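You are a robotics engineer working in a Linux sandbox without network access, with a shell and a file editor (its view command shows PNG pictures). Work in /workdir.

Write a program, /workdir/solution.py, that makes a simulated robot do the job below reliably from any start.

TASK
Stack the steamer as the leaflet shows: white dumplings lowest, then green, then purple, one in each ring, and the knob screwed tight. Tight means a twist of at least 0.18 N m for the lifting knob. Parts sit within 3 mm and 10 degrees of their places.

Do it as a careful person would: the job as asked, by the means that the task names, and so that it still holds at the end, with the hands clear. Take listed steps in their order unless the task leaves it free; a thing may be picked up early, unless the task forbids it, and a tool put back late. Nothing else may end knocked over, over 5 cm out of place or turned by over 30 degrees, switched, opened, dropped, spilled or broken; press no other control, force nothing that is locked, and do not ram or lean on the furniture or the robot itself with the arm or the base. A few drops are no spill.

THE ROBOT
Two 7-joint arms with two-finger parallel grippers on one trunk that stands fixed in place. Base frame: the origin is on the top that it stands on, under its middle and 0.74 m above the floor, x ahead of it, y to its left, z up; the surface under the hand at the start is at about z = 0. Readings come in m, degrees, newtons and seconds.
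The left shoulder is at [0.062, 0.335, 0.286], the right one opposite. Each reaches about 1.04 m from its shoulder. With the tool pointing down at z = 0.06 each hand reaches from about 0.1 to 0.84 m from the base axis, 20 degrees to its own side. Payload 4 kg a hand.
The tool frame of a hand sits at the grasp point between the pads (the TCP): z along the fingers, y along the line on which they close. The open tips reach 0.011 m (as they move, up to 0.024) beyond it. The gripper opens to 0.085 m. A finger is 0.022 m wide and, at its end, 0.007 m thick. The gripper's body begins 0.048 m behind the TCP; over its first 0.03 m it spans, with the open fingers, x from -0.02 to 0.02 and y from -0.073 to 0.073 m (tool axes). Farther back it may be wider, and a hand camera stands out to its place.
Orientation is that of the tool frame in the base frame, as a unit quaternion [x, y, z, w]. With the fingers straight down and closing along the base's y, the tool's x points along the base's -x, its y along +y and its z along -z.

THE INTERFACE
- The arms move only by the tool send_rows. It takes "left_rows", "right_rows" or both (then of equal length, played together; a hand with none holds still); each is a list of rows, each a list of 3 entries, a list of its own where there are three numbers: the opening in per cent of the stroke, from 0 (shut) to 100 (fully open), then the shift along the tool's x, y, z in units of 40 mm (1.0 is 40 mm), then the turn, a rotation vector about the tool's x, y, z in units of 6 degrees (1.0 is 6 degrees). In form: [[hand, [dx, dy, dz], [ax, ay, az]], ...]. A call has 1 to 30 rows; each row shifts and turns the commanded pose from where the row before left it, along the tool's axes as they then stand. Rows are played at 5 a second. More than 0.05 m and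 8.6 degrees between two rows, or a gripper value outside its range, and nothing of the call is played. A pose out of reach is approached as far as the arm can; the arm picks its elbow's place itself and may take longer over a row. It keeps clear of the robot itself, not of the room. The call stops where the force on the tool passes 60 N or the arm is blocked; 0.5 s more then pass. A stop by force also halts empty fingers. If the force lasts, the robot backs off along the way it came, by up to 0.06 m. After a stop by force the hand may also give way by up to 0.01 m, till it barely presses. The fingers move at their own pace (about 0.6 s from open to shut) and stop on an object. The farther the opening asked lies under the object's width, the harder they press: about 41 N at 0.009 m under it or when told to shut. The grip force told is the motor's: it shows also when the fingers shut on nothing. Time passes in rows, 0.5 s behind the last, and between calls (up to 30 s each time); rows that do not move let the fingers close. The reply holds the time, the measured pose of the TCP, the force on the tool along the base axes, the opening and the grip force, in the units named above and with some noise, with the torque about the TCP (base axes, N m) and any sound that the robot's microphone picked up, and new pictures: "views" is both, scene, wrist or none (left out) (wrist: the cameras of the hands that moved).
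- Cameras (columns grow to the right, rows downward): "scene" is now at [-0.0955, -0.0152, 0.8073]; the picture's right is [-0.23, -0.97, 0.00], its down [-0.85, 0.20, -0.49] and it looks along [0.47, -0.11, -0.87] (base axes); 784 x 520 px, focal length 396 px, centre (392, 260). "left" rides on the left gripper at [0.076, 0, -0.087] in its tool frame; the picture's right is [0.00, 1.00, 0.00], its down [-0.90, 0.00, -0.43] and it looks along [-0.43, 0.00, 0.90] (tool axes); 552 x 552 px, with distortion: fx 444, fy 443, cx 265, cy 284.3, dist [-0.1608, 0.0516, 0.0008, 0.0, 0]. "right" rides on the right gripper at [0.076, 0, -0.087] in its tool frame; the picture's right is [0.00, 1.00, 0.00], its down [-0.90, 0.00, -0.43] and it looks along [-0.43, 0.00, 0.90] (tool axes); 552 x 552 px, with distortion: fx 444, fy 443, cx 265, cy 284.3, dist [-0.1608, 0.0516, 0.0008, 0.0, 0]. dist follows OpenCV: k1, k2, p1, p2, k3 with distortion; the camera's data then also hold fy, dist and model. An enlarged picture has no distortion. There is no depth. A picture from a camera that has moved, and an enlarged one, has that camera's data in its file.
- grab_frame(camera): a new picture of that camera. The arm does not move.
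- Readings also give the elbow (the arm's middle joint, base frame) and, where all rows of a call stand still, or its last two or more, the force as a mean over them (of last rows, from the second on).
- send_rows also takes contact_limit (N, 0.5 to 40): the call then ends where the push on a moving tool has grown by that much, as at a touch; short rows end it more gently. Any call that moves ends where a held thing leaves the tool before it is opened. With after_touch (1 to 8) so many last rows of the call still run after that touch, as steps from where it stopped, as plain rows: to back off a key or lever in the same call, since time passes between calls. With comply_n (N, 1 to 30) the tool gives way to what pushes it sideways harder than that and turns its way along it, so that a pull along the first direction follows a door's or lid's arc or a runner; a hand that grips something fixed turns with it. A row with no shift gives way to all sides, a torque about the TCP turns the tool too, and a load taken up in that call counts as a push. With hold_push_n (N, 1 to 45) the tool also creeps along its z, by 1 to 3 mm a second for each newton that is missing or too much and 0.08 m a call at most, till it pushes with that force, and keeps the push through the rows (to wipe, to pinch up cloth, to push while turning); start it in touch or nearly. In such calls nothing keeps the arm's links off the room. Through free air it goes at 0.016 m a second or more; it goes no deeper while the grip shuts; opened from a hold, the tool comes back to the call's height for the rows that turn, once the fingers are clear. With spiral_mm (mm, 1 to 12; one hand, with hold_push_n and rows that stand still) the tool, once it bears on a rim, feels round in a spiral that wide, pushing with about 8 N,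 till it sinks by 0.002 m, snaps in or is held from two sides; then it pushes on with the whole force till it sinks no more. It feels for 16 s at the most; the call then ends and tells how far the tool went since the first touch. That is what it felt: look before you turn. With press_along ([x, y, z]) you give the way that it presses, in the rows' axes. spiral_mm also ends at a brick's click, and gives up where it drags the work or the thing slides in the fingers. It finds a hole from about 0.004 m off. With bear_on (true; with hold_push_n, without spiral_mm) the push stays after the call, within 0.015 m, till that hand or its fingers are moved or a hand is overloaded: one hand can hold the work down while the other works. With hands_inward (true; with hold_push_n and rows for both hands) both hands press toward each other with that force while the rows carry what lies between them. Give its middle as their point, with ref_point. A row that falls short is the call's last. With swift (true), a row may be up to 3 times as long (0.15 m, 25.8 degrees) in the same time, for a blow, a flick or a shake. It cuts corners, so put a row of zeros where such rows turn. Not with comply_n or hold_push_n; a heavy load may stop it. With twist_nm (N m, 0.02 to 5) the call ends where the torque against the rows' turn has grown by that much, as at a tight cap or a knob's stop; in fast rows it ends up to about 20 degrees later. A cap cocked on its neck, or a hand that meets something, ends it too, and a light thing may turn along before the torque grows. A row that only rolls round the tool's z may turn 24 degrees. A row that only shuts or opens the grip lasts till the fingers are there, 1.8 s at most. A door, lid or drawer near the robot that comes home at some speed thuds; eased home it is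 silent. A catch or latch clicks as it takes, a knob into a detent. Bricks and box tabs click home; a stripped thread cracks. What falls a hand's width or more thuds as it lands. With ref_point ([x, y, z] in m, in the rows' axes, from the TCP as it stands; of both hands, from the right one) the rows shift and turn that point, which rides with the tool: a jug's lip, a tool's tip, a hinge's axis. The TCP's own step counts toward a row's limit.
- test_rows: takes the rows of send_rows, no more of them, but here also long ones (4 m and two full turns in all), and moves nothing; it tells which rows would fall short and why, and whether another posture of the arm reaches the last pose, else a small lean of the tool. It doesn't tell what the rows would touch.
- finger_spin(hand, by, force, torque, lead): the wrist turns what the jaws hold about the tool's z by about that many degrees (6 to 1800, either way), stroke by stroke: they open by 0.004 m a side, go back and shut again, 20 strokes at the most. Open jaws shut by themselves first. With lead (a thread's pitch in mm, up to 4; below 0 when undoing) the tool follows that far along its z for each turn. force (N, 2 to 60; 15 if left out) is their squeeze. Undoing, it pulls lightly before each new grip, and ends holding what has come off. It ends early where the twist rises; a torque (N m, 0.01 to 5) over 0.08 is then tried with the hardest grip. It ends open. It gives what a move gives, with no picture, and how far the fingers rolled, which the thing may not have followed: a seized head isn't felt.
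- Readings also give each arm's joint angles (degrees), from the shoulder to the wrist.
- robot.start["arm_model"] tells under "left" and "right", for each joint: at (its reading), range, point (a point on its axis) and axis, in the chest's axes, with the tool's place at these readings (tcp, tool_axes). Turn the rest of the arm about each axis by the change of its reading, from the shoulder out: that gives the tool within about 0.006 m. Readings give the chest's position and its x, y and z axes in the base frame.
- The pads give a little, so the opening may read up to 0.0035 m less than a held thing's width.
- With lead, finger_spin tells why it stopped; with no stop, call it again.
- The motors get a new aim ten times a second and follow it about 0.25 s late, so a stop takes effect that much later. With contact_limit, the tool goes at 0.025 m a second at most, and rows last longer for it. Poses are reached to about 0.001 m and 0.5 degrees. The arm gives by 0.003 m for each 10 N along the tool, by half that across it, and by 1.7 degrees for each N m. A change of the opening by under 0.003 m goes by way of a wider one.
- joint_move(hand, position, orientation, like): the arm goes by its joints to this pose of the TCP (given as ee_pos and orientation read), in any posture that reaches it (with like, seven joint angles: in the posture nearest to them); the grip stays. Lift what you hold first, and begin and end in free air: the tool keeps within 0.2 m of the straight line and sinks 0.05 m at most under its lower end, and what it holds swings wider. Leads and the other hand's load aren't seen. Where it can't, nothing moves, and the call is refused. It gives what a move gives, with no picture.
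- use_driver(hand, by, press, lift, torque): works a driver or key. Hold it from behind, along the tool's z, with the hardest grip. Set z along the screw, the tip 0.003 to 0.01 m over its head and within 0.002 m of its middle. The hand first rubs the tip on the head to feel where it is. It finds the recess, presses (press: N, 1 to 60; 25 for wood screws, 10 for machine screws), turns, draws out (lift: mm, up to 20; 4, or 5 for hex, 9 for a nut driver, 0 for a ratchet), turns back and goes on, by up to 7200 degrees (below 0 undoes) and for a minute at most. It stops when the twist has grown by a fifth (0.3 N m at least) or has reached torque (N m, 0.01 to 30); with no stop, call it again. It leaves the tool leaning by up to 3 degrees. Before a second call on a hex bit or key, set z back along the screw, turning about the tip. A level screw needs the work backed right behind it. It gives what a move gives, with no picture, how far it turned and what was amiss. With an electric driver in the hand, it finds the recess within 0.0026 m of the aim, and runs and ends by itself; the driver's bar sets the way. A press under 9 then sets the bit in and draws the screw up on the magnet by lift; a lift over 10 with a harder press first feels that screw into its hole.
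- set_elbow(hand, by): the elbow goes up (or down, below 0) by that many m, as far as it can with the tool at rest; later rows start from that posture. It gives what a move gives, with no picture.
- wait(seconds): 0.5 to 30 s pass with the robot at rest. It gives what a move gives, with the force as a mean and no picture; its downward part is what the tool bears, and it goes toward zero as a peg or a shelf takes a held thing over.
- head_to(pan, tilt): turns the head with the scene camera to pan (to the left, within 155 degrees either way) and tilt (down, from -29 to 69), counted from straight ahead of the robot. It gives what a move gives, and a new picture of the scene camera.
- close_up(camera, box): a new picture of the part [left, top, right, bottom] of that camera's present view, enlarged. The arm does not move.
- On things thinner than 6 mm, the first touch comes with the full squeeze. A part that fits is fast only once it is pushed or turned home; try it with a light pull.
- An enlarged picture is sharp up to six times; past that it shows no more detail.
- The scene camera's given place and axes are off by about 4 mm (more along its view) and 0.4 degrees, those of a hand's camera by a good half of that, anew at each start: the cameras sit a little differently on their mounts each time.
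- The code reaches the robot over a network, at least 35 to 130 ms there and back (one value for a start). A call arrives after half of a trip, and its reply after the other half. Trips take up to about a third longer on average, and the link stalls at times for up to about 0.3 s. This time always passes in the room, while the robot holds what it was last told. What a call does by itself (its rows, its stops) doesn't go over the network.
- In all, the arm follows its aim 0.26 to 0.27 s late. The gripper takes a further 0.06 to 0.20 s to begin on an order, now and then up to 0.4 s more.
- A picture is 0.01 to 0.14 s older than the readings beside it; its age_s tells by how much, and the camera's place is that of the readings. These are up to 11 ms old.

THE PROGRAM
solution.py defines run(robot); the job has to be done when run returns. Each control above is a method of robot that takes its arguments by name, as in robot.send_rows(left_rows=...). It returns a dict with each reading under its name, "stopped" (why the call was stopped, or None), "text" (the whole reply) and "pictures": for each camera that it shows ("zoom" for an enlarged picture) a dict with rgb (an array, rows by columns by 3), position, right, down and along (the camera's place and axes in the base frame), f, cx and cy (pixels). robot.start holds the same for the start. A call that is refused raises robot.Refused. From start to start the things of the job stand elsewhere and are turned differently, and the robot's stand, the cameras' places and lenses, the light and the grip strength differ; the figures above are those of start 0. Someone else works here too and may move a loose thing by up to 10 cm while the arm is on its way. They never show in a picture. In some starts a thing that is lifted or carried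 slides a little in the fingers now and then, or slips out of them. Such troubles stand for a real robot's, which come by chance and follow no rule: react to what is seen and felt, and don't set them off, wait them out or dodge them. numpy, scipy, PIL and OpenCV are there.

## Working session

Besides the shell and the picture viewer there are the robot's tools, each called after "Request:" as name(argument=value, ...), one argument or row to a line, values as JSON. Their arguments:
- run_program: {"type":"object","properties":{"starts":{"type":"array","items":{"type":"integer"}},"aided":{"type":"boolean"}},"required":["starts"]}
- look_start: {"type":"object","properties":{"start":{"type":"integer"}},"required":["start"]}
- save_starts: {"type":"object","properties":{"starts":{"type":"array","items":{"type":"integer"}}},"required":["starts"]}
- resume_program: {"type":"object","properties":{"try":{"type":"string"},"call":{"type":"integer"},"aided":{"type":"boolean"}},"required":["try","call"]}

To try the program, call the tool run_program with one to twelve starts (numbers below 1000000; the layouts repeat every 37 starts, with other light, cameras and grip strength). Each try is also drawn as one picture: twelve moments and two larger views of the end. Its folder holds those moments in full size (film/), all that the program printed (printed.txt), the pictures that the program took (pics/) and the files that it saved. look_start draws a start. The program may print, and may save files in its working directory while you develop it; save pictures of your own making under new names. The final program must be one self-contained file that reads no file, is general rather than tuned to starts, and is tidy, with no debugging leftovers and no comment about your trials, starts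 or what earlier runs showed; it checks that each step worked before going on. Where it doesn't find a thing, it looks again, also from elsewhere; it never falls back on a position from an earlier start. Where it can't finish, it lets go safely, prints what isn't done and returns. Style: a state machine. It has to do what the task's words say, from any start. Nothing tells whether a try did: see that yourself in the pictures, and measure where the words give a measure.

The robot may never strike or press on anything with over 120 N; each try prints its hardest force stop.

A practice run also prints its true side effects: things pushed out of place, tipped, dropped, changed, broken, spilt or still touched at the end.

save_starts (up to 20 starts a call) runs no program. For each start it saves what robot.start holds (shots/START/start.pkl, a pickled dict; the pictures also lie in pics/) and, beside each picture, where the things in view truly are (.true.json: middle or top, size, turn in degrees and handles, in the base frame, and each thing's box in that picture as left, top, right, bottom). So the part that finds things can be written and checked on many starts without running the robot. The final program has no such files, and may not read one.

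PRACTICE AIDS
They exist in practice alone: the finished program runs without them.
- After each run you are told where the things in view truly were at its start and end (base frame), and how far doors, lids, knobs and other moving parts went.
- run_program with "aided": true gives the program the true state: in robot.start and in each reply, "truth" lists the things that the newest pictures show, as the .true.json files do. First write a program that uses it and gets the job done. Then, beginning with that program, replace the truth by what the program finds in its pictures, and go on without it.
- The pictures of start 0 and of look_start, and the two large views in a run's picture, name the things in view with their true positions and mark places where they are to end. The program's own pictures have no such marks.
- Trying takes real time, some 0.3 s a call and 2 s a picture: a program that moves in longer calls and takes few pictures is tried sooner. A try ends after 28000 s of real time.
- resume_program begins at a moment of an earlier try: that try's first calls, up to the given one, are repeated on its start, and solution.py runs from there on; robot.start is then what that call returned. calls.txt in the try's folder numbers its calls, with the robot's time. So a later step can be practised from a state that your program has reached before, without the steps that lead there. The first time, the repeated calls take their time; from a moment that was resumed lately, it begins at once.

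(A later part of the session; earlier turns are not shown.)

```bash
cd /workdir && sed -n 1,420p src/8_job.py
```

```text
# ---------------------------------------------------------------- the job

GOOD_COST = 4.5             # a route that costs less is taken without looking further
REST_COST = 2.5             # of going by way of the rest posture
ASIDE_COST = 11.0           # of first moving a part to a free spot
RUN_DOWN_NM = 0.11          # the twist that ends the knob's free run
SNUG_NM = 0.22
TIGHT_NM = (0.31, 0.40)     # with a weak and with a strong grip; well over the 0.18 N m asked
SETTLING = 0.0009           # a dumpling ends this far beyond its aim, seen from the hand


class State(Enum):
    LOOK_ROUND = auto()
    FIND_STAND = auto()
    CALIBRATE = auto()
    MEASURE_ROD = auto()
    TAKE_STOCK = auto()
    SEARCH = auto()
    EXAMINE = auto()
    CHOOSE = auto()
    APPROACH = auto()
    GRASP = auto()
    CARRY = auto()
    SET_IN_RING = auto()
    THREAD_ON = auto()
    SET_KNOB = auto()
    SCREW_TIGHT = auto()
    PUT_ASIDE = auto()
    INSPECT = auto()
    RECOVER = auto()
    GIVE_UP = auto()
    FINISH = auto()


class CannotFinish(Exception):
    """The job cannot go on; the argument says why."""


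@dataclass
class Pick:
    """A plan to fetch one part: `aside` if it first has to be moved to a better place, and there
    righted by a `swing` of the hand if it has fallen over."""

    cost: float
    hand: Hand
    thing: Thing
    route: Route
    from_rest: bool
    aside: bool
    swing: float


class Job:
    """The state machine.  Each state is the method of its name and returns the next state."""

    def __init__(self, robot):
        self.body = Body(robot)
        self.state = State.LOOK_ROUND
        # A move that fails, or a picture from which nothing can be reckoned.
        self.setbacks = (Slipped, Hindered, robot.Refused, ValueError, IndexError, cv2.error)
        self.bench = None
        self.survey = []        # the scene views taken with both arms at rest
        self.landmarks = {}     # for each disc: the scene picture and the pixel that show its middle
        self.measured = set()   # the discs that a calibrated hand has seen
        self.tries = {}
        self.refused = []       # grips that did not work out
        self.pick = None
        self.hold = None
        self.goal = None        # the pose that stands the held part in its place
        self.hint = None        # where a missing part was last
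        self.tight = False

    def run(self):
        while self.state is not None:
            try:
                self.state = getattr(self, self.state.name.lower())()
            except self.setbacks:
                self.state = State.RECOVER
            except CannotFinish as trouble:
                print(f"Stopped: {trouble}.")
                self.state = State.GIVE_UP

    def attempt(self, what, most):
        """Count a try at something within the present step, and give up after `most` of them."""
        key = what, len(self.bench.stacked) if self.bench else 0
        self.tries[key] = self.tries.get(key, 0) + 1
        if self.tries[key] > most:
            raise CannotFinish(f"could not {what}")
        return self.tries[key]

    @property
    def step(self):
        return self.bench.steps_left()[0]

    @property
    def hand(self):
        return self.pick.hand

    # -- moving an empty hand

    def planner(self, hand, without=None, other_at_rest=True):
        other = self.body.other(hand)
        spheres = other.arm.spheres(other.rest, STROKE) if other_at_rest else other.spheres()
        return Planner(hand.arm, self.bench.room, self.bench.obstacles(without),
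                       np.vstack([TRUNK, other.arm.pillar, spheres]))

    def park(self, hand):
        if hand.parked:
            return
        planner = self.planner(hand, other_at_rest=False)
        routes = planner.routes(hand.joints, hand.pose, hand.arm.pose_at(hand.rest)[None],
                                (TRAVEL_HEIGHT, 0.35), hand.opening)
        if routes and hand.in_reach(*routes[0].legs):
            hand.move(*routes[0].legs)
        else:
            lifts = planner.lifts(hand.joints, hand.pose)
            hand.move(next(filter(hand.in_reach, lifts), lifts[0]))
        if np.degrees(np.abs(hand.joints - hand.rest).max()) > 12:
            self.swing(hand, hand.rest)
        hand.parked = True

    def swing(self, hand, goal):
        for posture in self.planner(hand, other_at_rest=False).swing(hand.joints, goal):
            hand.swing_to(posture)

    def park_both(self):
        for hand in sorted(self.body.hands, key=lambda hand: -abs(hand.pose[1])):
            self.park(hand)

    def starts(self, hand):
        """Where a hand's next route may begin, as (from rest, joints, pose)."""
        ready = hand.arm.ready_posture()
        return ([] if hand.parked else [(False, hand.joints, hand.pose)]) + [(True, ready, hand.arm.pose_at(ready))]

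    def go_and_look(self, hands, goals, sight=np.zeros((0, 4)), extra=0.0):
        """Take the best of these hands to the best of the goals.  Returns that hand, or None."""
        for _ in range(5):
            options = []
            for hand in hands:
                for from_rest, joints, pose in self.starts(hand):
                    routes = self.planner(hand).routes(
                        joints, pose, goals, (0.0, TRAVEL_HEIGHT, 0.33), STROKE,
                        lambda ends: [Leg(ends[:, None], STROKE, True, sight)], extra=extra + self.refusals(goals))
                    detour = REST_COST * (from_rest and not hand.parked)
                    options += [(route.cost + detour, hand, from_rest, route) for route in routes]
                    if routes and routes[0].cost < GOOD_COST:
                        break
            if not options:
                break
            _, hand, from_rest, route = min(options, key=lambda option: option[0])
            self.set_out(hand, from_rest, STROKE)
            if hand.in_reach(*route.legs[:3]):
                hand.move(*route.legs[:3])
                return hand
            self.refused.append(goals[route.choice])
        return None

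    def views_round(self, point, blinds):
        """Yield up to three slanting views of a point, each from another side."""
        goals = looking_at(point, *(np.ravel(part) for part in np.meshgrid(AZIMUTHS, (-20, 65))), 0.2)
        sides = bearing(goals[:, :3] + tool_axes(goals) @ CAMERA_PLACE - point)
        extra = np.zeros(len(goals))
        for _ in range(3):
            hand = self.go_and_look(self.ready_hands(point), goals, sight_line(0.15), extra)
            if hand is None:
                return
            view = self.body.look(hand, blinds)
            extra[np.abs(wrap(sides - bearing(view.position - point))) < 55] = np.inf
            yield view

    def set_out(self, hand, from_rest, opening):
        self.park(self.body.other(hand))
        if from_rest:
            self.park(hand)
            self.swing(hand, hand.arm.ready_posture())
        hand.opening = opening

    def ready_hands(self, place):
        """The hands with a calibrated camera, the handiest for that place first."""
        return sorted((hand for hand in self.body.hands if hand.calibrated),
                      key=lambda hand: apart(hand.arm.foot, place) + 0.15 * hand.parked)

    # -- getting to know the room

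    def look_round(self):
        """Find the room's bounds, fold both arms away and photograph the table."""
        body = self.body
        views = [body.turn_head(pan, 62) for pan in (-22, 22)]
        ahead = level_grid(np.array([0.35, 0.0, 0.0]), 0.35, 0.005).reshape(-1, 3)
        body.tints["scene"] = wood_tint(views[0], ahead)
        self.bench = Bench(TableMap([body.view("scene", view.picture) for view in views]).room())
        furniture = Obstacles(boxes=self.bench.room.furniture())
        for hand in body.hands:
            postures = [hand.arm.rest_posture(outward) for outward in (30, 20, 10, 0, -10)]
            hand.rest = max(postures, key=lambda joints: min(
                furniture.gap(hand.arm.spheres(joints, STROKE)[None, :-13])[0], 0.05))
        self.park_both()
        table = level_grid(np.array([0.25, 0.0, 0.0]), 0.7, 0.005).reshape(-1, 3)
        for hand in body.hands:
            body.tints[hand.name] = wood_tint(body.look(hand), table[self.bench.room.on_table(table)])
        return State.FIND_STAND

    def scene_views(self, sway=0):
        """The whole table through the scene camera: each half, and that half enlarged."""
        room, views = self.bench.room, []
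        for pan, edge in ((-22, room.right), (22, room.left)):
            view = self.body.turn_head(pan + sway, 62, self.bench.blinds())
            half = np.array([(x, y, 0.015) for x in (0.04, room.back - 0.08) for y in (-0.06 * np.sign(edge), edge)])
            views += [self.body.enlarge("scene", view, half), view]
        return views

    def find_stand(self):
        """Tell the plates from the stand's foot by their steam holes."""
        bench = self.bench
        again = self.attempt("find the stand and a plate", 5)
        self.park_both()
        bench.stand, bench.loose, self.landmarks, self.measured = None, [], {}, set()
        self.survey = self.scene_views(sway=(0, -15, 12, -7, 6)[again - 1])
        bare = []
        for middle in TableMap(self.survey).discs(bench.room):
            middle = bench.spot_under(middle)
            view = self.body.enlarge("scene", self.survey[-1], circle_round(middle, 0.09))
            plate = find_plate(view, middle, 0.02)
            if plate:
                thing = Thing(PLATE, plate.at, plate.yaw)
                bench.loose.append(thing)
            else:
                base, fit, _ = fit_outline(view, STAND, middle * [1, 1, 0], span=0.02)
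                thing = Thing(STAND, base)
                bare.append((fit, thing))
            self.landmarks[thing] = view.picture, view.project(thing.at[None])
        if not bare or not bench.loose or (len(bare) > 1 and again < 3):
            return State.FIND_STAND
        bench.stand = max(bare, key=lambda entry: entry[0])[1]
        return State.CALIBRATE

    def calibrate(self):
        """Find how a hand's camera sits on its mount, from several views of one plate."""
        body, bench = self.body, self.bench
        again = self.attempt("calibrate a hand's camera", 5)
        plates = [Thing(PLATE, bench.top_plate.at)] if bench.top_plate else bench.of_kind(PLATE)
        hands = [hand for hand in body.hands if not (hand.calibrated and bench.top_plate)]
        hand, plate = min(product(hands, plates), key=lambda pair: abs(apart(pair[0].arm.foot, pair[1].at) - 0.42))
        sightings, azimuths = [], []
        for tilt in (CAMERA_LEAN, 50, 0, 35, 12):
            same = np.array([sum(abs(wrap(azimuth - used)) < 50 for used in azimuths) for azimuth in AZIMUTHS])
            goals = looking_at(plate.at, AZIMUTHS, tilt, 0.24 + 0.03 * (again % 3))
            if not self.go_and_look([hand], goals, extra=np.where(same, np.inf, 0.0)):
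                continue
            view = body.look(hand)
            fit = find_plate(view, plate.at, 0.11, free=True, least=40)
            if fit and all(apart(fit.at, earlier.at) < 0.015 for _, earlier in sightings):
                sightings.append((view, fit))
                azimuths.append(hand.pose[3])
                plate.at = np.append(fit.at[:2], plate.at[2])
            if len(sightings) == 3:
                break
        if len(sightings) < 2:
            return State.CALIBRATE if bench.top_plate else State.FIND_STAND
        mount, miss = calibrate_mount(sightings, plate.at[2])
        if miss > 3.5:
            return State.CALIBRATE
        body.mounts[hand.name], hand.calibrated = mount, True
        if bench.top_plate:
            return State.INSPECT
        for thing, (view, _) in product(plates, reversed(sightings)):
            fit = find_plate(body.view(hand.name, view.picture), thing.at, 0.025)
            if fit:
                thing.at, thing.yaw = fit.at, thing.yaw + wrap(fit.yaw - thing.yaw, 90)
                self.measured.add(thing)
        return State.MEASURE_ROD

    def look_down_on_rod(self):
        """A view of the stand from straight over it, and the hand that took it."""
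        stand = self.bench.stand
        goals = looking_at(stand.at + ROD_TOP * UP, AZIMUTHS, CAMERA_LEAN, 0.15)
        hand = self.go_and_look(self.ready_hands(stand.at), goals)
        if hand is None:
            raise CannotFinish("could not get a hand over the stand")
        return self.body.look(hand, self.bench.blinds(stack=False)), hand

    def measure_rod(self):
        """Find the bare rod's place by the stand's foot, and its yaw by its square section."""
        stand = self.bench.stand
        self.attempt("find the rod", 6)
        view, hand = self.look_down_on_rod()
        base, fit, _ = fit_outline(view, STAND, stand.at, span=0.03)
        if fit < 0.5:
            discs = [disc for disc in TableMap([view]).discs(self.bench.room)
                     if apart(disc, stand.at) < 0.13 and not find_plate(view, disc, 0.02)]
            if not discs:
                return State.FIND_STAND
            stand.at = discs[0]
            return State.MEASURE_ROD
        stand.at = base
        if apart(view.position, base) > 0.02:
            return State.MEASURE_ROD
        hand.move(shifted(hand.pose, (base - view.position) * [1, 1, 0]), speed=0.08)
        top = circle_round(base + ROD_SHOULDER * UP, 0.015)
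        middle, yaw, clearness = fit_rod(self.body.enlarge(hand.name, self.body.look(hand), top), base)
        if clearness < 0.35 or apart(middle, base) > 0.002:
            return State.MEASURE_ROD
        stand.at, stand.yaw = middle, yaw
        self.measured.add(stand)
        return State.TAKE_STOCK if self.landmarks else State.CHOOSE

    def take_stock(self):
        """Align the scene camera with what the hand has measured, and list the parts."""
        body, bench = self.body, self.bench
        body.mounts["scene"] = align_mount([(*mark, thing.at) for thing, mark in self.landmarks.items()
                                            if thing in self.measured])
        for thing, (picture, pixel) in self.landmarks.items():
            if thing not in self.measured:
                thing.at = body.view("scene", picture).on_plane(pixel, thing.at)[0]
        self.landmarks = {}
        bench.room = TableMap([body.view("scene", view.picture, robot=view.robot) for view in self.survey]).room()
        for view in self.survey[::2]:
            bench.take_in(body.view("scene", view.picture, bench.blinds(), view.robot),
                          np.array([0.35, 0.0, 0.0]), 0.85, sure=False)
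        return State.CHOOSE

    def search(self):
        """Look for the parts of the next kind: with the head, then with a hand where the head cannot see."""
        body, bench = self.body, self.bench
        kind = self.step[0]
        again = self.attempt(f"find a {kind.name}", 5)
        if again > 1:
            bench.dropped.add(kind)
        if again == 4:
            bench.strike_off(*(thing for thing in bench.loose if thing.kind is kind))
        cells = level_grid(np.array([0.35, 0.0, 0.015]), 0.85, 0.02).reshape(-1, 3)
        solid = Obstacles(np.vstack([TRUNK, *(hand.arm.pillar for hand in body.hands)]),
                          [(*bench.stand.at[:2], STAND.radius, 0, 1)], bench.room.furniture())
        cells = cells[bench.room.on_table(cells)]
        cells = cells[solid.gap(np.column_stack([cells, np.zeros(len(cells))])[:, None]) > 0.01]

        def still_unseen(camera, view, centre, half_size):
            if kind is PLATE:
                self.spot_plates(view)
            bench.take_in(view, centre, half_size, sure=camera != "scene")
            around = np.stack([cells + 0.02 * heading(angle) for angle in (0, 90, 180, 270)])
            return cells[view.sample(view.clear, around).min(0) < 0.5]

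        if again % 2:
            for view in self.scene_views()[::2]:
                cells = still_unseen("scene", view, np.array([0.35, 0.0, 0.0]), 0.85)
        hint = bench.stand.at if self.hint is None else self.hint
        for _ in range(10):
            if len(bench.of_kind(kind)) >= (1 if again == 1 else bench.still_loose(kind)) or not len(cells):
                break
            crowd = (apart(cells[:, None], cells[None]) < 0.12).sum(1)
            spot = cells[np.argmax(np.minimum(crowd, 40) / 40 - 2 * apart(cells, hint))]
            azimuth, tilt = (np.ravel(part) for part in np.meshgrid(AZIMUTHS[::2], (CAMERA_LEAN, 0, 50)))
            hand = self.go_and_look(self.ready_hands(spot), looking_at(spot, azimuth, tilt, 0.38),
                                    sight_line(0.33), extra=np.abs(tilt - CAMERA_LEAN) / 25)
            cells = cells[apart(cells, spot) > 0.04]
            if hand:
                cells = still_unseen(hand.name, body.look(hand, bench.blinds()), spot, 0.3)
        return State.CHOOSE

    def spot_plates(self, view):
        bench = self.bench
        for middle in TableMap([view]).discs(bench.room):
            if all(apart(middle, thing.at) > 0.1 for thing in (bench.stand, *bench.of_kind(PLATE))):
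                bench.loose.append(Thing(PLATE, bench.spot_under(middle)))

    def examine(self):
        """See from several sides whether a part that may have fallen stands upright, or else how it lies."""
        bench = self.bench
        self.attempt("see how a dropped part lies", 14)
        thing = min((thing for thing in bench.of_kind(self.step[0]) if thing.doubtful),
                    key=lambda thing: apart(thing.at, bench.stand.at))
        on_stand, views, fit = bench.on_stand(thing.at), [], 0.0
        for view in self.views_round(thing.at + 0.012 * UP, bench.blinds(stack=not on_stand)):
            if views or on_stand or thing in bench.take_in(view, thing.at, 0.16):
                views.append(view)
            elif thing not in bench.loose:
                break
        if views:
            thing.at, thing.lean, thing.yaw, fit = how_it_rests(views, thing)
        if fit > (0.6 if thing.kind is SLEEVE else SEEN):
            thing.doubtful = False
        else:
            bench.strike_off(thing)
        return State.INSPECT if on_stand else State.CHOOSE

    # -- fetching a part

    def choose(self):
        """Settle which part comes next, and which hand fetches it in what way."""
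        bench = self.bench
        if not bench.steps_left():
            return State.FINISH if self.tight else State.SCREW_TIGHT
        if bench.top_plate and not all(hand.calibrated for hand in self.body.hands):
            return State.CALIBRATE
        kind = self.step[0]
        if self.best_pick(bench.crowding(kind), aside_only=True):
            self.attempt("make room round the stand", 8)
            return State.APPROACH
        things = sorted(bench.of_kind(kind), key=lambda thing: apart(thing.at, bench.stand.at))
        if not things:
            return State.SEARCH
        if all(thing.doubtful for thing in things) or (things[0].doubtful and bench.on_stand(things[0].at)):
            return State.EXAMINE
        self.attempt(f"put on the next {kind.name}", 16)
        things = [thing for thing in things if not thing.doubtful]
        if self.best_pick(things):
            return State.APPROACH
        self.attempt(f"find a clear way to a {kind.name}", 2)
        bench.strike_off(*things)
        return State.SEARCH

    def best_pick(self, things, aside_only=False):
        """Settle on a way to fetch one of these parts.  Returns whether there is any."""
        picks = []
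        for aside, thing in product((False, True), things):
            if aside or not (aside_only or thing.lean):
                for hand in self.ready_hands(thing.at):
                    for start in self.starts(hand):
```

```bash
cd /workdir && sed -n 420,812p src/8_job.py
```

```text
                    for start in self.starts(hand):
                        if all(pick.cost > GOOD_COST + ASIDE_COST * aside for pick in picks):
                            picks += self.plan_pick(hand, thing, start, aside)
        self.pick = min(picks, key=lambda pick: pick.cost, default=None)
        return bool(picks)

    def plan_pick(self, hand, thing, start, aside):
        """The best way (as a list of one, or of none) to grip a part so that it can also be delivered."""
        kind = thing.kind
        ways = ways_to_grip(thing, aside)
        grips = np.array([usual_hold(kind, tilt, thing.lean).poses(thing.at, azimuth) for azimuth, tilt in ways[:, :2]])
        extra = ways[:, 3] + self.refusals(grips) + 3 * thing.misses
        from_rest, joints, pose = start
        planner = self.planner(hand, without=thing)
        best = []
        for route in planner.routes(joints, pose, hover_over(grips), (0.0, TRAVEL_HEIGHT), kind.gap,
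                                    lambda hovers: descent(kind, hovers), extra=extra, keep=8):
            if best and best[0].cost < route.cost + 2:
                break
            grip, swing = route.legs[-1][-1], ways[route.choice, 2]
            hold = usual_hold(kind, grip[4], thing.lean, grip[3] - thing.yaw).righted(thing.lean, swing)
            carry = self.plan_carry(planner, route.joints, grip, hold, aside)
            cost = (route.cost + REST_COST * (from_rest and not hand.parked) + ASIDE_COST * aside
                    + (carry.cost if carry else np.inf))
            if cost < (best[0].cost if best else np.inf):
                best = [Pick(cost, hand, thing, route, from_rest, aside, swing)]
        return best

    def plan_carry(self, planner, joints, pose, hold, aside):
        """The best route for a held part to just over its place, or None."""
        bench, kind = self.bench, hold.kind
        lift = pose[2] - hold.place(pose)[2]
        extra, stop_short = 0.0, 0.03
        if aside:
            spots = bench.free_spots(kind)
            if not len(spots):
                return None
            ends = np.vstack([hold.poses(spot, AZIMUTHS[::2]) for spot in spots])
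            extra = np.repeat(0.4 * np.arange(len(spots)), len(AZIMUTHS[::2]))
            heights = (0.06, OVER_ROD)
        elif kind in DUMPLINGS:
            sways = np.array([-36, -18, 0, 18, 36])
            rings = bench.free_rings()
            ends = np.vstack([hold.poses(ring, bearing(ring - bench.stand.at) + sways) for ring in rings])
            extra = np.tile(0.01 * np.abs(sways), len(rings))
            heights = (rings[0, 2] + 0.055, OVER_ROD)
        else:
            quarters = np.arange(0, 360, 90)
            azimuths = {PLATE: bench.stand.yaw + hold.turn + quarters, KNOB: AZIMUTHS,
                        SLEEVE: bench.stand.yaw + np.add.outer(quarters, (30, 45, 60)).ravel()}[kind]
            seat = KNOB_LOOSE if kind is KNOB else seat_height(*self.step)
            ends = hold.poses(bench.stand.at + seat * UP, azimuths)
            heights, stop_short = (OVER_ROD,), OVER_ROD - seat

        def then(goals):
            places = shifted(goals, -stop_short * UP)
            parts = bench.obstacles(rod=aside or kind in DUMPLINGS)
            return [Leg(straight(goals, places, 5), kind.width, True, parts=parts),
                    Leg(straight(places, withdrawal(places), 3), kind.gap, True, parts=parts)]

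        routes = planner.routes(joints, pose, shifted(ends, stop_short * UP), lift + np.array(heights),
                                kind.width, then, hold.load(), extra + self.refusals(ends))
        return routes[0] if routes else None

    def refusals(self, poses):
        """The added cost of poses like those that did not work out."""
        return sum((10.0 * ((apart(poses, pose) < 0.03) & (np.abs(wrap(poses[:, 3] - pose[3])) < 20)
                            & (np.abs(poses[:, 4] - pose[4]) < 5)) for pose in self.refused), 0.0)

    def sight(self, thing):
        """Look at a part with the picking hand, and say whether it is there and what is round it."""
        bench = self.bench
        on_stand = bench.on_stand(thing.at)
        view = self.body.look(self.hand, bench.blinds(stack=not on_stand))
        if on_stand:
            offset, axis = thing.kind.resting(thing.lean, thing.yaw)
            return fit_outline(view, thing.kind, thing.at + offset, axis, span=0.005)[1] > 0.25
        shown = bench.take_in(view, thing.at, 0.16)
        if thing.kind is not PLATE:
            return thing in shown
        fit = find_plate(view, thing.at, 0.03) or find_plate(view, thing.at, 0.11)
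        if fit and bench.room.floor(fit.at) != thing.at[2]:
            fit = find_plate(view, bench.spot_under(fit.at), 0.01)
        if PLATE in bench.dropped:
            fit = find_plate_askew(view, bench.spot_under(thing.at)) or fit
        if fit:
            thing.at, thing.yaw = fit.at, thing.yaw + wrap(fit.yaw - thing.yaw, 90)
        return fit is not None

    def still_there(self, thing):
        """Whether a part is seen about where it was thought to be.  One that is not seen is struck off."""
        at, yaw = thing.at, thing.yaw
        if self.sight(thing):
            return apart(thing.at, at) < 0.006 and abs(thing.yaw - yaw) < 6 and not thing.doubtful
        self.hint = at
        self.refused.append(self.pick.route.legs[-1][-1])
        self.bench.strike_off(thing)
        return False

    def approach(self):
        """Bring the open hand over the part."""
        pick, hand = self.pick, self.hand
        self.set_out(hand, pick.from_rest, pick.thing.kind.gap)
        if not hand.in_reach(*pick.route.legs):
            self.refused.append(pick.route.legs[-1][-1])
            return State.CHOOSE
        hand.move(*pick.route.legs[:3])
        return State.GRASP if self.still_there(pick.thing) else State.CHOOSE

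    def grasp(self):
        """Look once more from close by, go down round the part and shut the fingers on it."""
        hand, thing = self.hand, self.pick.thing
        kind, (azimuth, tilt) = thing.kind, self.pick.route.legs[-1][-1, 3:]
        usual = usual_hold(kind, tilt, thing.lean)
        hand.move(shifted(usual.poses(thing.at, azimuth), 0.03 * UP), speed=0.12)
        if not self.still_there(thing):
            return State.CHOOSE
        grip = usual.poses(thing.at, azimuth)
        above = shifted(grip, 0.03 * UP)
        parts = self.bench.obstacles(without=thing)
        way = straight(above, grip, 3)
        if parts.gap(placed_spheres(hand_spheres(kind.gap), way[:, :3], tool_axes(way))[None])[0] < -0.001:
            return State.CHOOSE
        hand.settle(above)
        met = hand.move(grip, speed=0.025, touch=5) and hand.pose[2] - grip[2] > 0.002
        if met or abs(hand.grip(kind.squeeze) - kind.width) > 0.0035:
            hand.grip(kind.gap)
            hand.move(above, speed=0.08)
            self.refused += [grip] if met else []
            thing.misses += 1
            thing.doubtful = self.bench.may_be_toppled(kind)
            return State.CHOOSE
        position, axes = hand.frame
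        hold = Hold(kind, (thing.at - position) @ axes * [1, 0, 1], hand.pose[4], hand.pose[3] - thing.yaw)
        self.hold, self.goal = hold.righted(thing.lean, self.pick.swing), grip
        self.bench.strike_off(thing)
        return State.CARRY

    def check_hold(self):
        if self.hand.reading("opening") < self.hold.kind.width - 0.0035:
            raise Slipped

    def carry(self):
        """Lift the part and take it to just over its place, or to a free spot if there is no way there."""
        hand, pick = self.hand, self.pick
        self.attempt("carry a part to its place", 15)
        route = self.plan_carry(self.planner(hand), hand.joints, hand.pose, self.hold, pick.aside)
        if route is None:
            if np.linalg.norm((hand.pose - pick.route.legs[-1][-1])[:3]) < 0.015:
                self.refused.append(hand.pose)
                self.goal = hand.pose
                return State.PUT_ASIDE
            if pick.aside:
                raise CannotFinish(f"found no clear way with the {self.hold.kind.name}")
            pick.aside = True
            return State.CARRY
        self.goal = route.legs[3][-1]
        if not hand.in_reach(*route.legs):
            self.refused.append(self.goal)
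            return State.CARRY
        hand.move(route.legs[0], speed=0.12)
        self.check_hold()
        hand.move(*route.legs[1:3])
        self.check_hold()
        if pick.aside:
            return State.PUT_ASIDE
        return {PLATE: State.THREAD_ON, SLEEVE: State.THREAD_ON, KNOB: State.SET_KNOB}.get(
            self.hold.kind, State.SET_IN_RING)

    # -- putting a part in its place

    def let_go(self):
        hand, kind = self.hand, self.hold.kind
        self.hold = None
        hand.grip(kind.gap)
        hand.move(withdrawal(hand.pose), speed=0.12)

    def put_aside(self):
        """Stand the part on the table, to be gripped anew."""
        hand, hold = self.hand, self.hold
        hand.feel_down(self.goal, 3, beyond=0.006)
        self.bench.let_lie(hold.kind, hold.place(hand.pose), hand.pose[3] - hold.turn)
        self.refused.append(self.goal)
        self.let_go()
        return State.INSPECT

    def set_in_ring(self):
        """Find the ring once more and stand the dumpling in it."""
        hand, hold, bench = self.hand, self.hold, self.bench
        view, before = self.body.look(hand), bench.top_plate.at
        fit = find_plate(view, before, 0.015, least=14) or find_plate(view, before, 0.11, least=18)
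        if fit:
            bench.top_plate_seen(fit)
        if apart(bench.top_plate.at, before) > 0.006:
            return State.CARRY
        ring = min(bench.free_rings(), key=lambda ring: apart(ring, hold.place(self.goal)))
        goal = hold.poses(ring + SETTLING * heading(self.goal[3]), self.goal[3])
        hand.settle(shifted(goal, 0.02 * UP))
        over = hand.feel_down(goal, 2.5, beyond=0.002)
        if over is not None and over > 0.009:
            self.pick.aside = True
            return State.CARRY
        self.let_go()
        return State.INSPECT

    def see_held_plate(self):
        """Correct the hold by the held plate's steam holes."""
        hand, hold = self.hand, self.hold
        view, pose = self.body.look(hand), hand.pose
        leans = [tuple(np.radians(lean) * heading(pose[3] + 90)[:2]) for lean in (0, -6, 6, -12, 12)]
        fit = find_plate(view, hold.place(pose), 0.012, free=True, leans=leans, least=16)
        if fit:
            position, axes = hand.frame
            ahead = np.degrees(np.arcsin(fit.axes[:, 2] @ heading(pose[3])))
            self.hold = Hold(PLATE, (fit.at - position) @ axes, pose[4] + ahead,
                             hold.turn + wrap(pose[3] - fit.yaw - hold.turn, 90))
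        return fit is not None

    def thread_on(self):
        """Lower a plate or a sleeve down the rod, feeling round where it meets the rod's end or a ledge."""
        hand, stand = self.hand, self.bench.stand
        azimuth, seat = self.goal[3], seat_height(*self.step)
        if self.hold.kind is PLATE:
            self.see_held_plate()
            azimuth += wrap(stand.yaw + self.hold.turn - azimuth, 90)
        hold, axis = self.hold, stand.at
        hand.settle(hold.poses(axis + (ROD_TOP + 0.012) * UP, azimuth))
        for number, twist in enumerate((0, 0, 0, 0, 4, -4, 8, -8, 0)):
            goal = hold.poses(axis + seat * UP, azimuth + twist)
            if number:
                hand.move(at_height(goal, hand.pose[2] + 0.001), speed=0.03)
            over = hand.feel_down(goal, 6, beyond=0.008)
            if over is None:
                break
            if over < (0.012 if number else 0.003):
                self.let_go()
                return State.INSPECT
            if seat + over > ROD_SHOULDER - 0.008:
                hand.feel_round(5, 0.003)
                if hold.place(hand.pose)[2] > ROD_TOP - 0.006:
                    break
            axis = hold.place(hand.pose) * [1, 1, 0]
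        return self.try_again()

    def try_again(self):
        """Lift the part off the rod and set it down, so that both can be measured anew."""
        hand = self.hand
        hand.move(shifted(hand.pose, (OVER_ROD - self.hold.place(hand.pose)[2]) * UP), speed=0.05)
        self.pick.aside = True
        return State.CARRY

    def set_knob(self):
        """Lower the knob over the rod's end, feeling round for it if need be."""
        hand = self.hand
        goal = self.hold.poses(self.bench.stand.at + KNOB_LOOSE * UP, self.goal[3])
        hand.settle(shifted(goal, 0.018 * UP), within=0.0004)
        over = hand.feel_down(goal, 3, beyond=0.004)
        if over is not None and over > 0.002:
            hand.feel_round(5, 0.004)
        if over is None or abs(hand.pose[2] - goal[2]) > 0.0035:
            return self.try_again()
        self.let_go()
        return State.INSPECT

    def screw_tight(self):
        """Run the knob down its thread stroke by stroke, tighten it, and see that it sits on the sleeve."""
        stand, seat = self.bench.stand, seat_height(KNOB, 3)
        self.attempt("screw the knob tight", 4)
        grips = usual_hold(KNOB, 0).poses(stand.at + seat * UP, AZIMUTHS)
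        hand = self.go_and_look(self.ready_hands(stand.at), shifted(grips, 0.04 * UP))
        if hand is None:
            raise CannotFinish("could not get a hand over the knob")
        if self.knob_height(hand) is None:
            return State.INSPECT
        hand.opening, stops, misses = KNOB.gap, 0, 0
        for _ in range(28):
            if self.turn_knob(hand, grips[0, :3], stops, misses):
                stops += 1
            else:
                stops, misses = 0, misses + (stops > 1)
            if stops == 5 or misses == 4:
                break
        hand.settle(np.array([*grips[0, :3], hand.pose[3], 0.0]))
        height = self.knob_height(hand)
        self.tight = stops == 5 and height is not None and height < (seat + KNOB_LOOSE) / 2
        hand.move(withdrawal(hand.pose), speed=0.12)
        return State.INSPECT

    @staticmethod
    def turn_knob(hand, place, stops, misses):
        """One stroke from a fresh grip.  Returns whether the rising twist stopped it.

        Each stop in a row raises the twist that is asked for.  Each miss of the full twist, as
        when the pads slide, lowers that a little.  The push keeps the free stand from turning.
        """
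        ahead, back = hand.room_to_roll()
        hand.roll(-np.clip(330 - ahead, 0, max(back - 30, 0)), 24)
        hand.settle(np.array([*place, hand.pose[3], 0.0]))
        try:
            if abs(hand.grip(KNOB.squeeze) - KNOB.width) > 0.0035:
                raise Hindered("the fingers missed the knob")
            squeeze = float(hand.reading("finger_force"))
            push = np.interp(squeeze, (20, 40), (6, 12))
            if not stops:
                stroke = np.clip(hand.room_to_roll()[0] - 90, 30, 240)
                return hand.roll(stroke, 12, hold_push_n=push, twist_nm=RUN_DOWN_NM)
            full = np.interp(squeeze, (20, 40), TIGHT_NM) * 0.92 ** misses
            return hand.roll(40, 2, hold_push_n=push, twist_nm=SNUG_NM if stops == 1 else full)
        finally:
            hand.grip(KNOB.gap)
            hand.aim_at(*hand.frame)

    def knob_height(self, hand):
        """The height at which a hand over the rod sees the knob's base, or None if it is not there."""
        middle = self.bench.stand.at + (seat_height(KNOB, 3) + KNOB_LOOSE) / 2 * UP
        base, fit, _ = fit_outline(self.body.look(hand), KNOB, middle, ways=np.array([hand.frame[1][:, 1], UP]))
        return base[2] if fit > SEEN and apart(base, middle) < 0.003 and abs(base[2] - middle[2]) < 0.007 else None

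    # -- checking

    def inspect(self):
        """Look down on the stack and list what is truly on its top tier, and what stands close by."""
        bench = self.bench
        self.attempt("make out the stack", 12)
        view, hand = self.look_down_on_rod()
        if bench.steps_left() and self.step[0] is PLATE:
            seat = bench.stand.at + seat_height(*self.step) * UP
            fit = find_plate(view, seat, 0.015, free=True, least=50)
            if fit and abs(fit.at[2] - seat[2]) < 0.003 and fit.lean < 4:
                bench.stacked.append(Thing(PLATE, seat, fit.yaw))
        if bench.top_plate is None:
            return State.MEASURE_ROD
        before = bench.top_plate.at
        fit = find_plate(view, before, 0.015, least=12) or find_plate(view, before, 0.11, least=14)
        if fit is None:
            return State.INSPECT
        bench.top_plate_seen(fit)
        if apart(fit.at, view.position) > 0.02:
            return State.INSPECT
        bench.read_top_tier(view)
        bench.take_in(self.body.view(hand.name, view.picture, bench.blinds()), bench.stand.at, 0.12)
        return State.CHOOSE

    def recover(self):
        """After a slip or a stop: go on with what is still held, or else start afresh from the stack."""
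        again = self.attempt("go on after a slip or a stop", 8)
        if self.bench is None or self.bench.stand not in self.measured:
            return State.FIND_STAND if self.bench else State.LOOK_ROUND
        if self.hold is not None:
            if abs(self.hand.reading("opening") - self.hold.kind.width) < 0.0035:
                self.refused.append(self.goal)
                return State.CARRY
            kind, self.hint = self.hold.kind, self.hold.place(self.hand.pose)
            self.bench.dropped.add(kind)
            self.bench.let_lie(kind, self.hint, self.hand.pose[3] - self.hold.turn)
            self.let_go()
        elif self.pick is not None:
            self.refused.append(self.pick.route.legs[-1][-1])
        if again > 1:
            self.park_both()
        return State.INSPECT

    def give_up(self):
        """Set down what is held, and end."""
        if self.hold is not None:
            hand, hold, self.hold = self.hand, self.hold, None
            with suppress(*self.setbacks):
                on_rod = apart(hold.place(hand.pose), self.bench.stand.at) < 0.006
                route = not on_rod and self.plan_carry(self.planner(hand), hand.joints, hand.pose, hold, aside=True)
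                if route:
                    hand.move(*route.legs[:3])
                hand.feel_down(shifted(hand.pose, -hold.place(hand.pose)[2] * UP), 3)
            with suppress(*self.setbacks):
                hand.grip(hold.kind.gap)
                hand.move(withdrawal(hand.pose), speed=0.12)
        return State.FINISH

    def finish(self):
        """Take the hands away and say how far the job got."""
        left = self.bench.steps_left() if self.bench else STEPS
        for hand in self.body.hands if self.bench else ():
            with suppress(*self.setbacks):
                self.park(hand)
        if left:
            print("Not done: " + ", ".join(kind.name for kind, _ in left) + ".")
        elif not self.tight:
            print("Not done: tightening the knob.")
        else:
            print("The steamer is stacked and its knob is tight.")


def run(robot):
    Job(robot).run()
```

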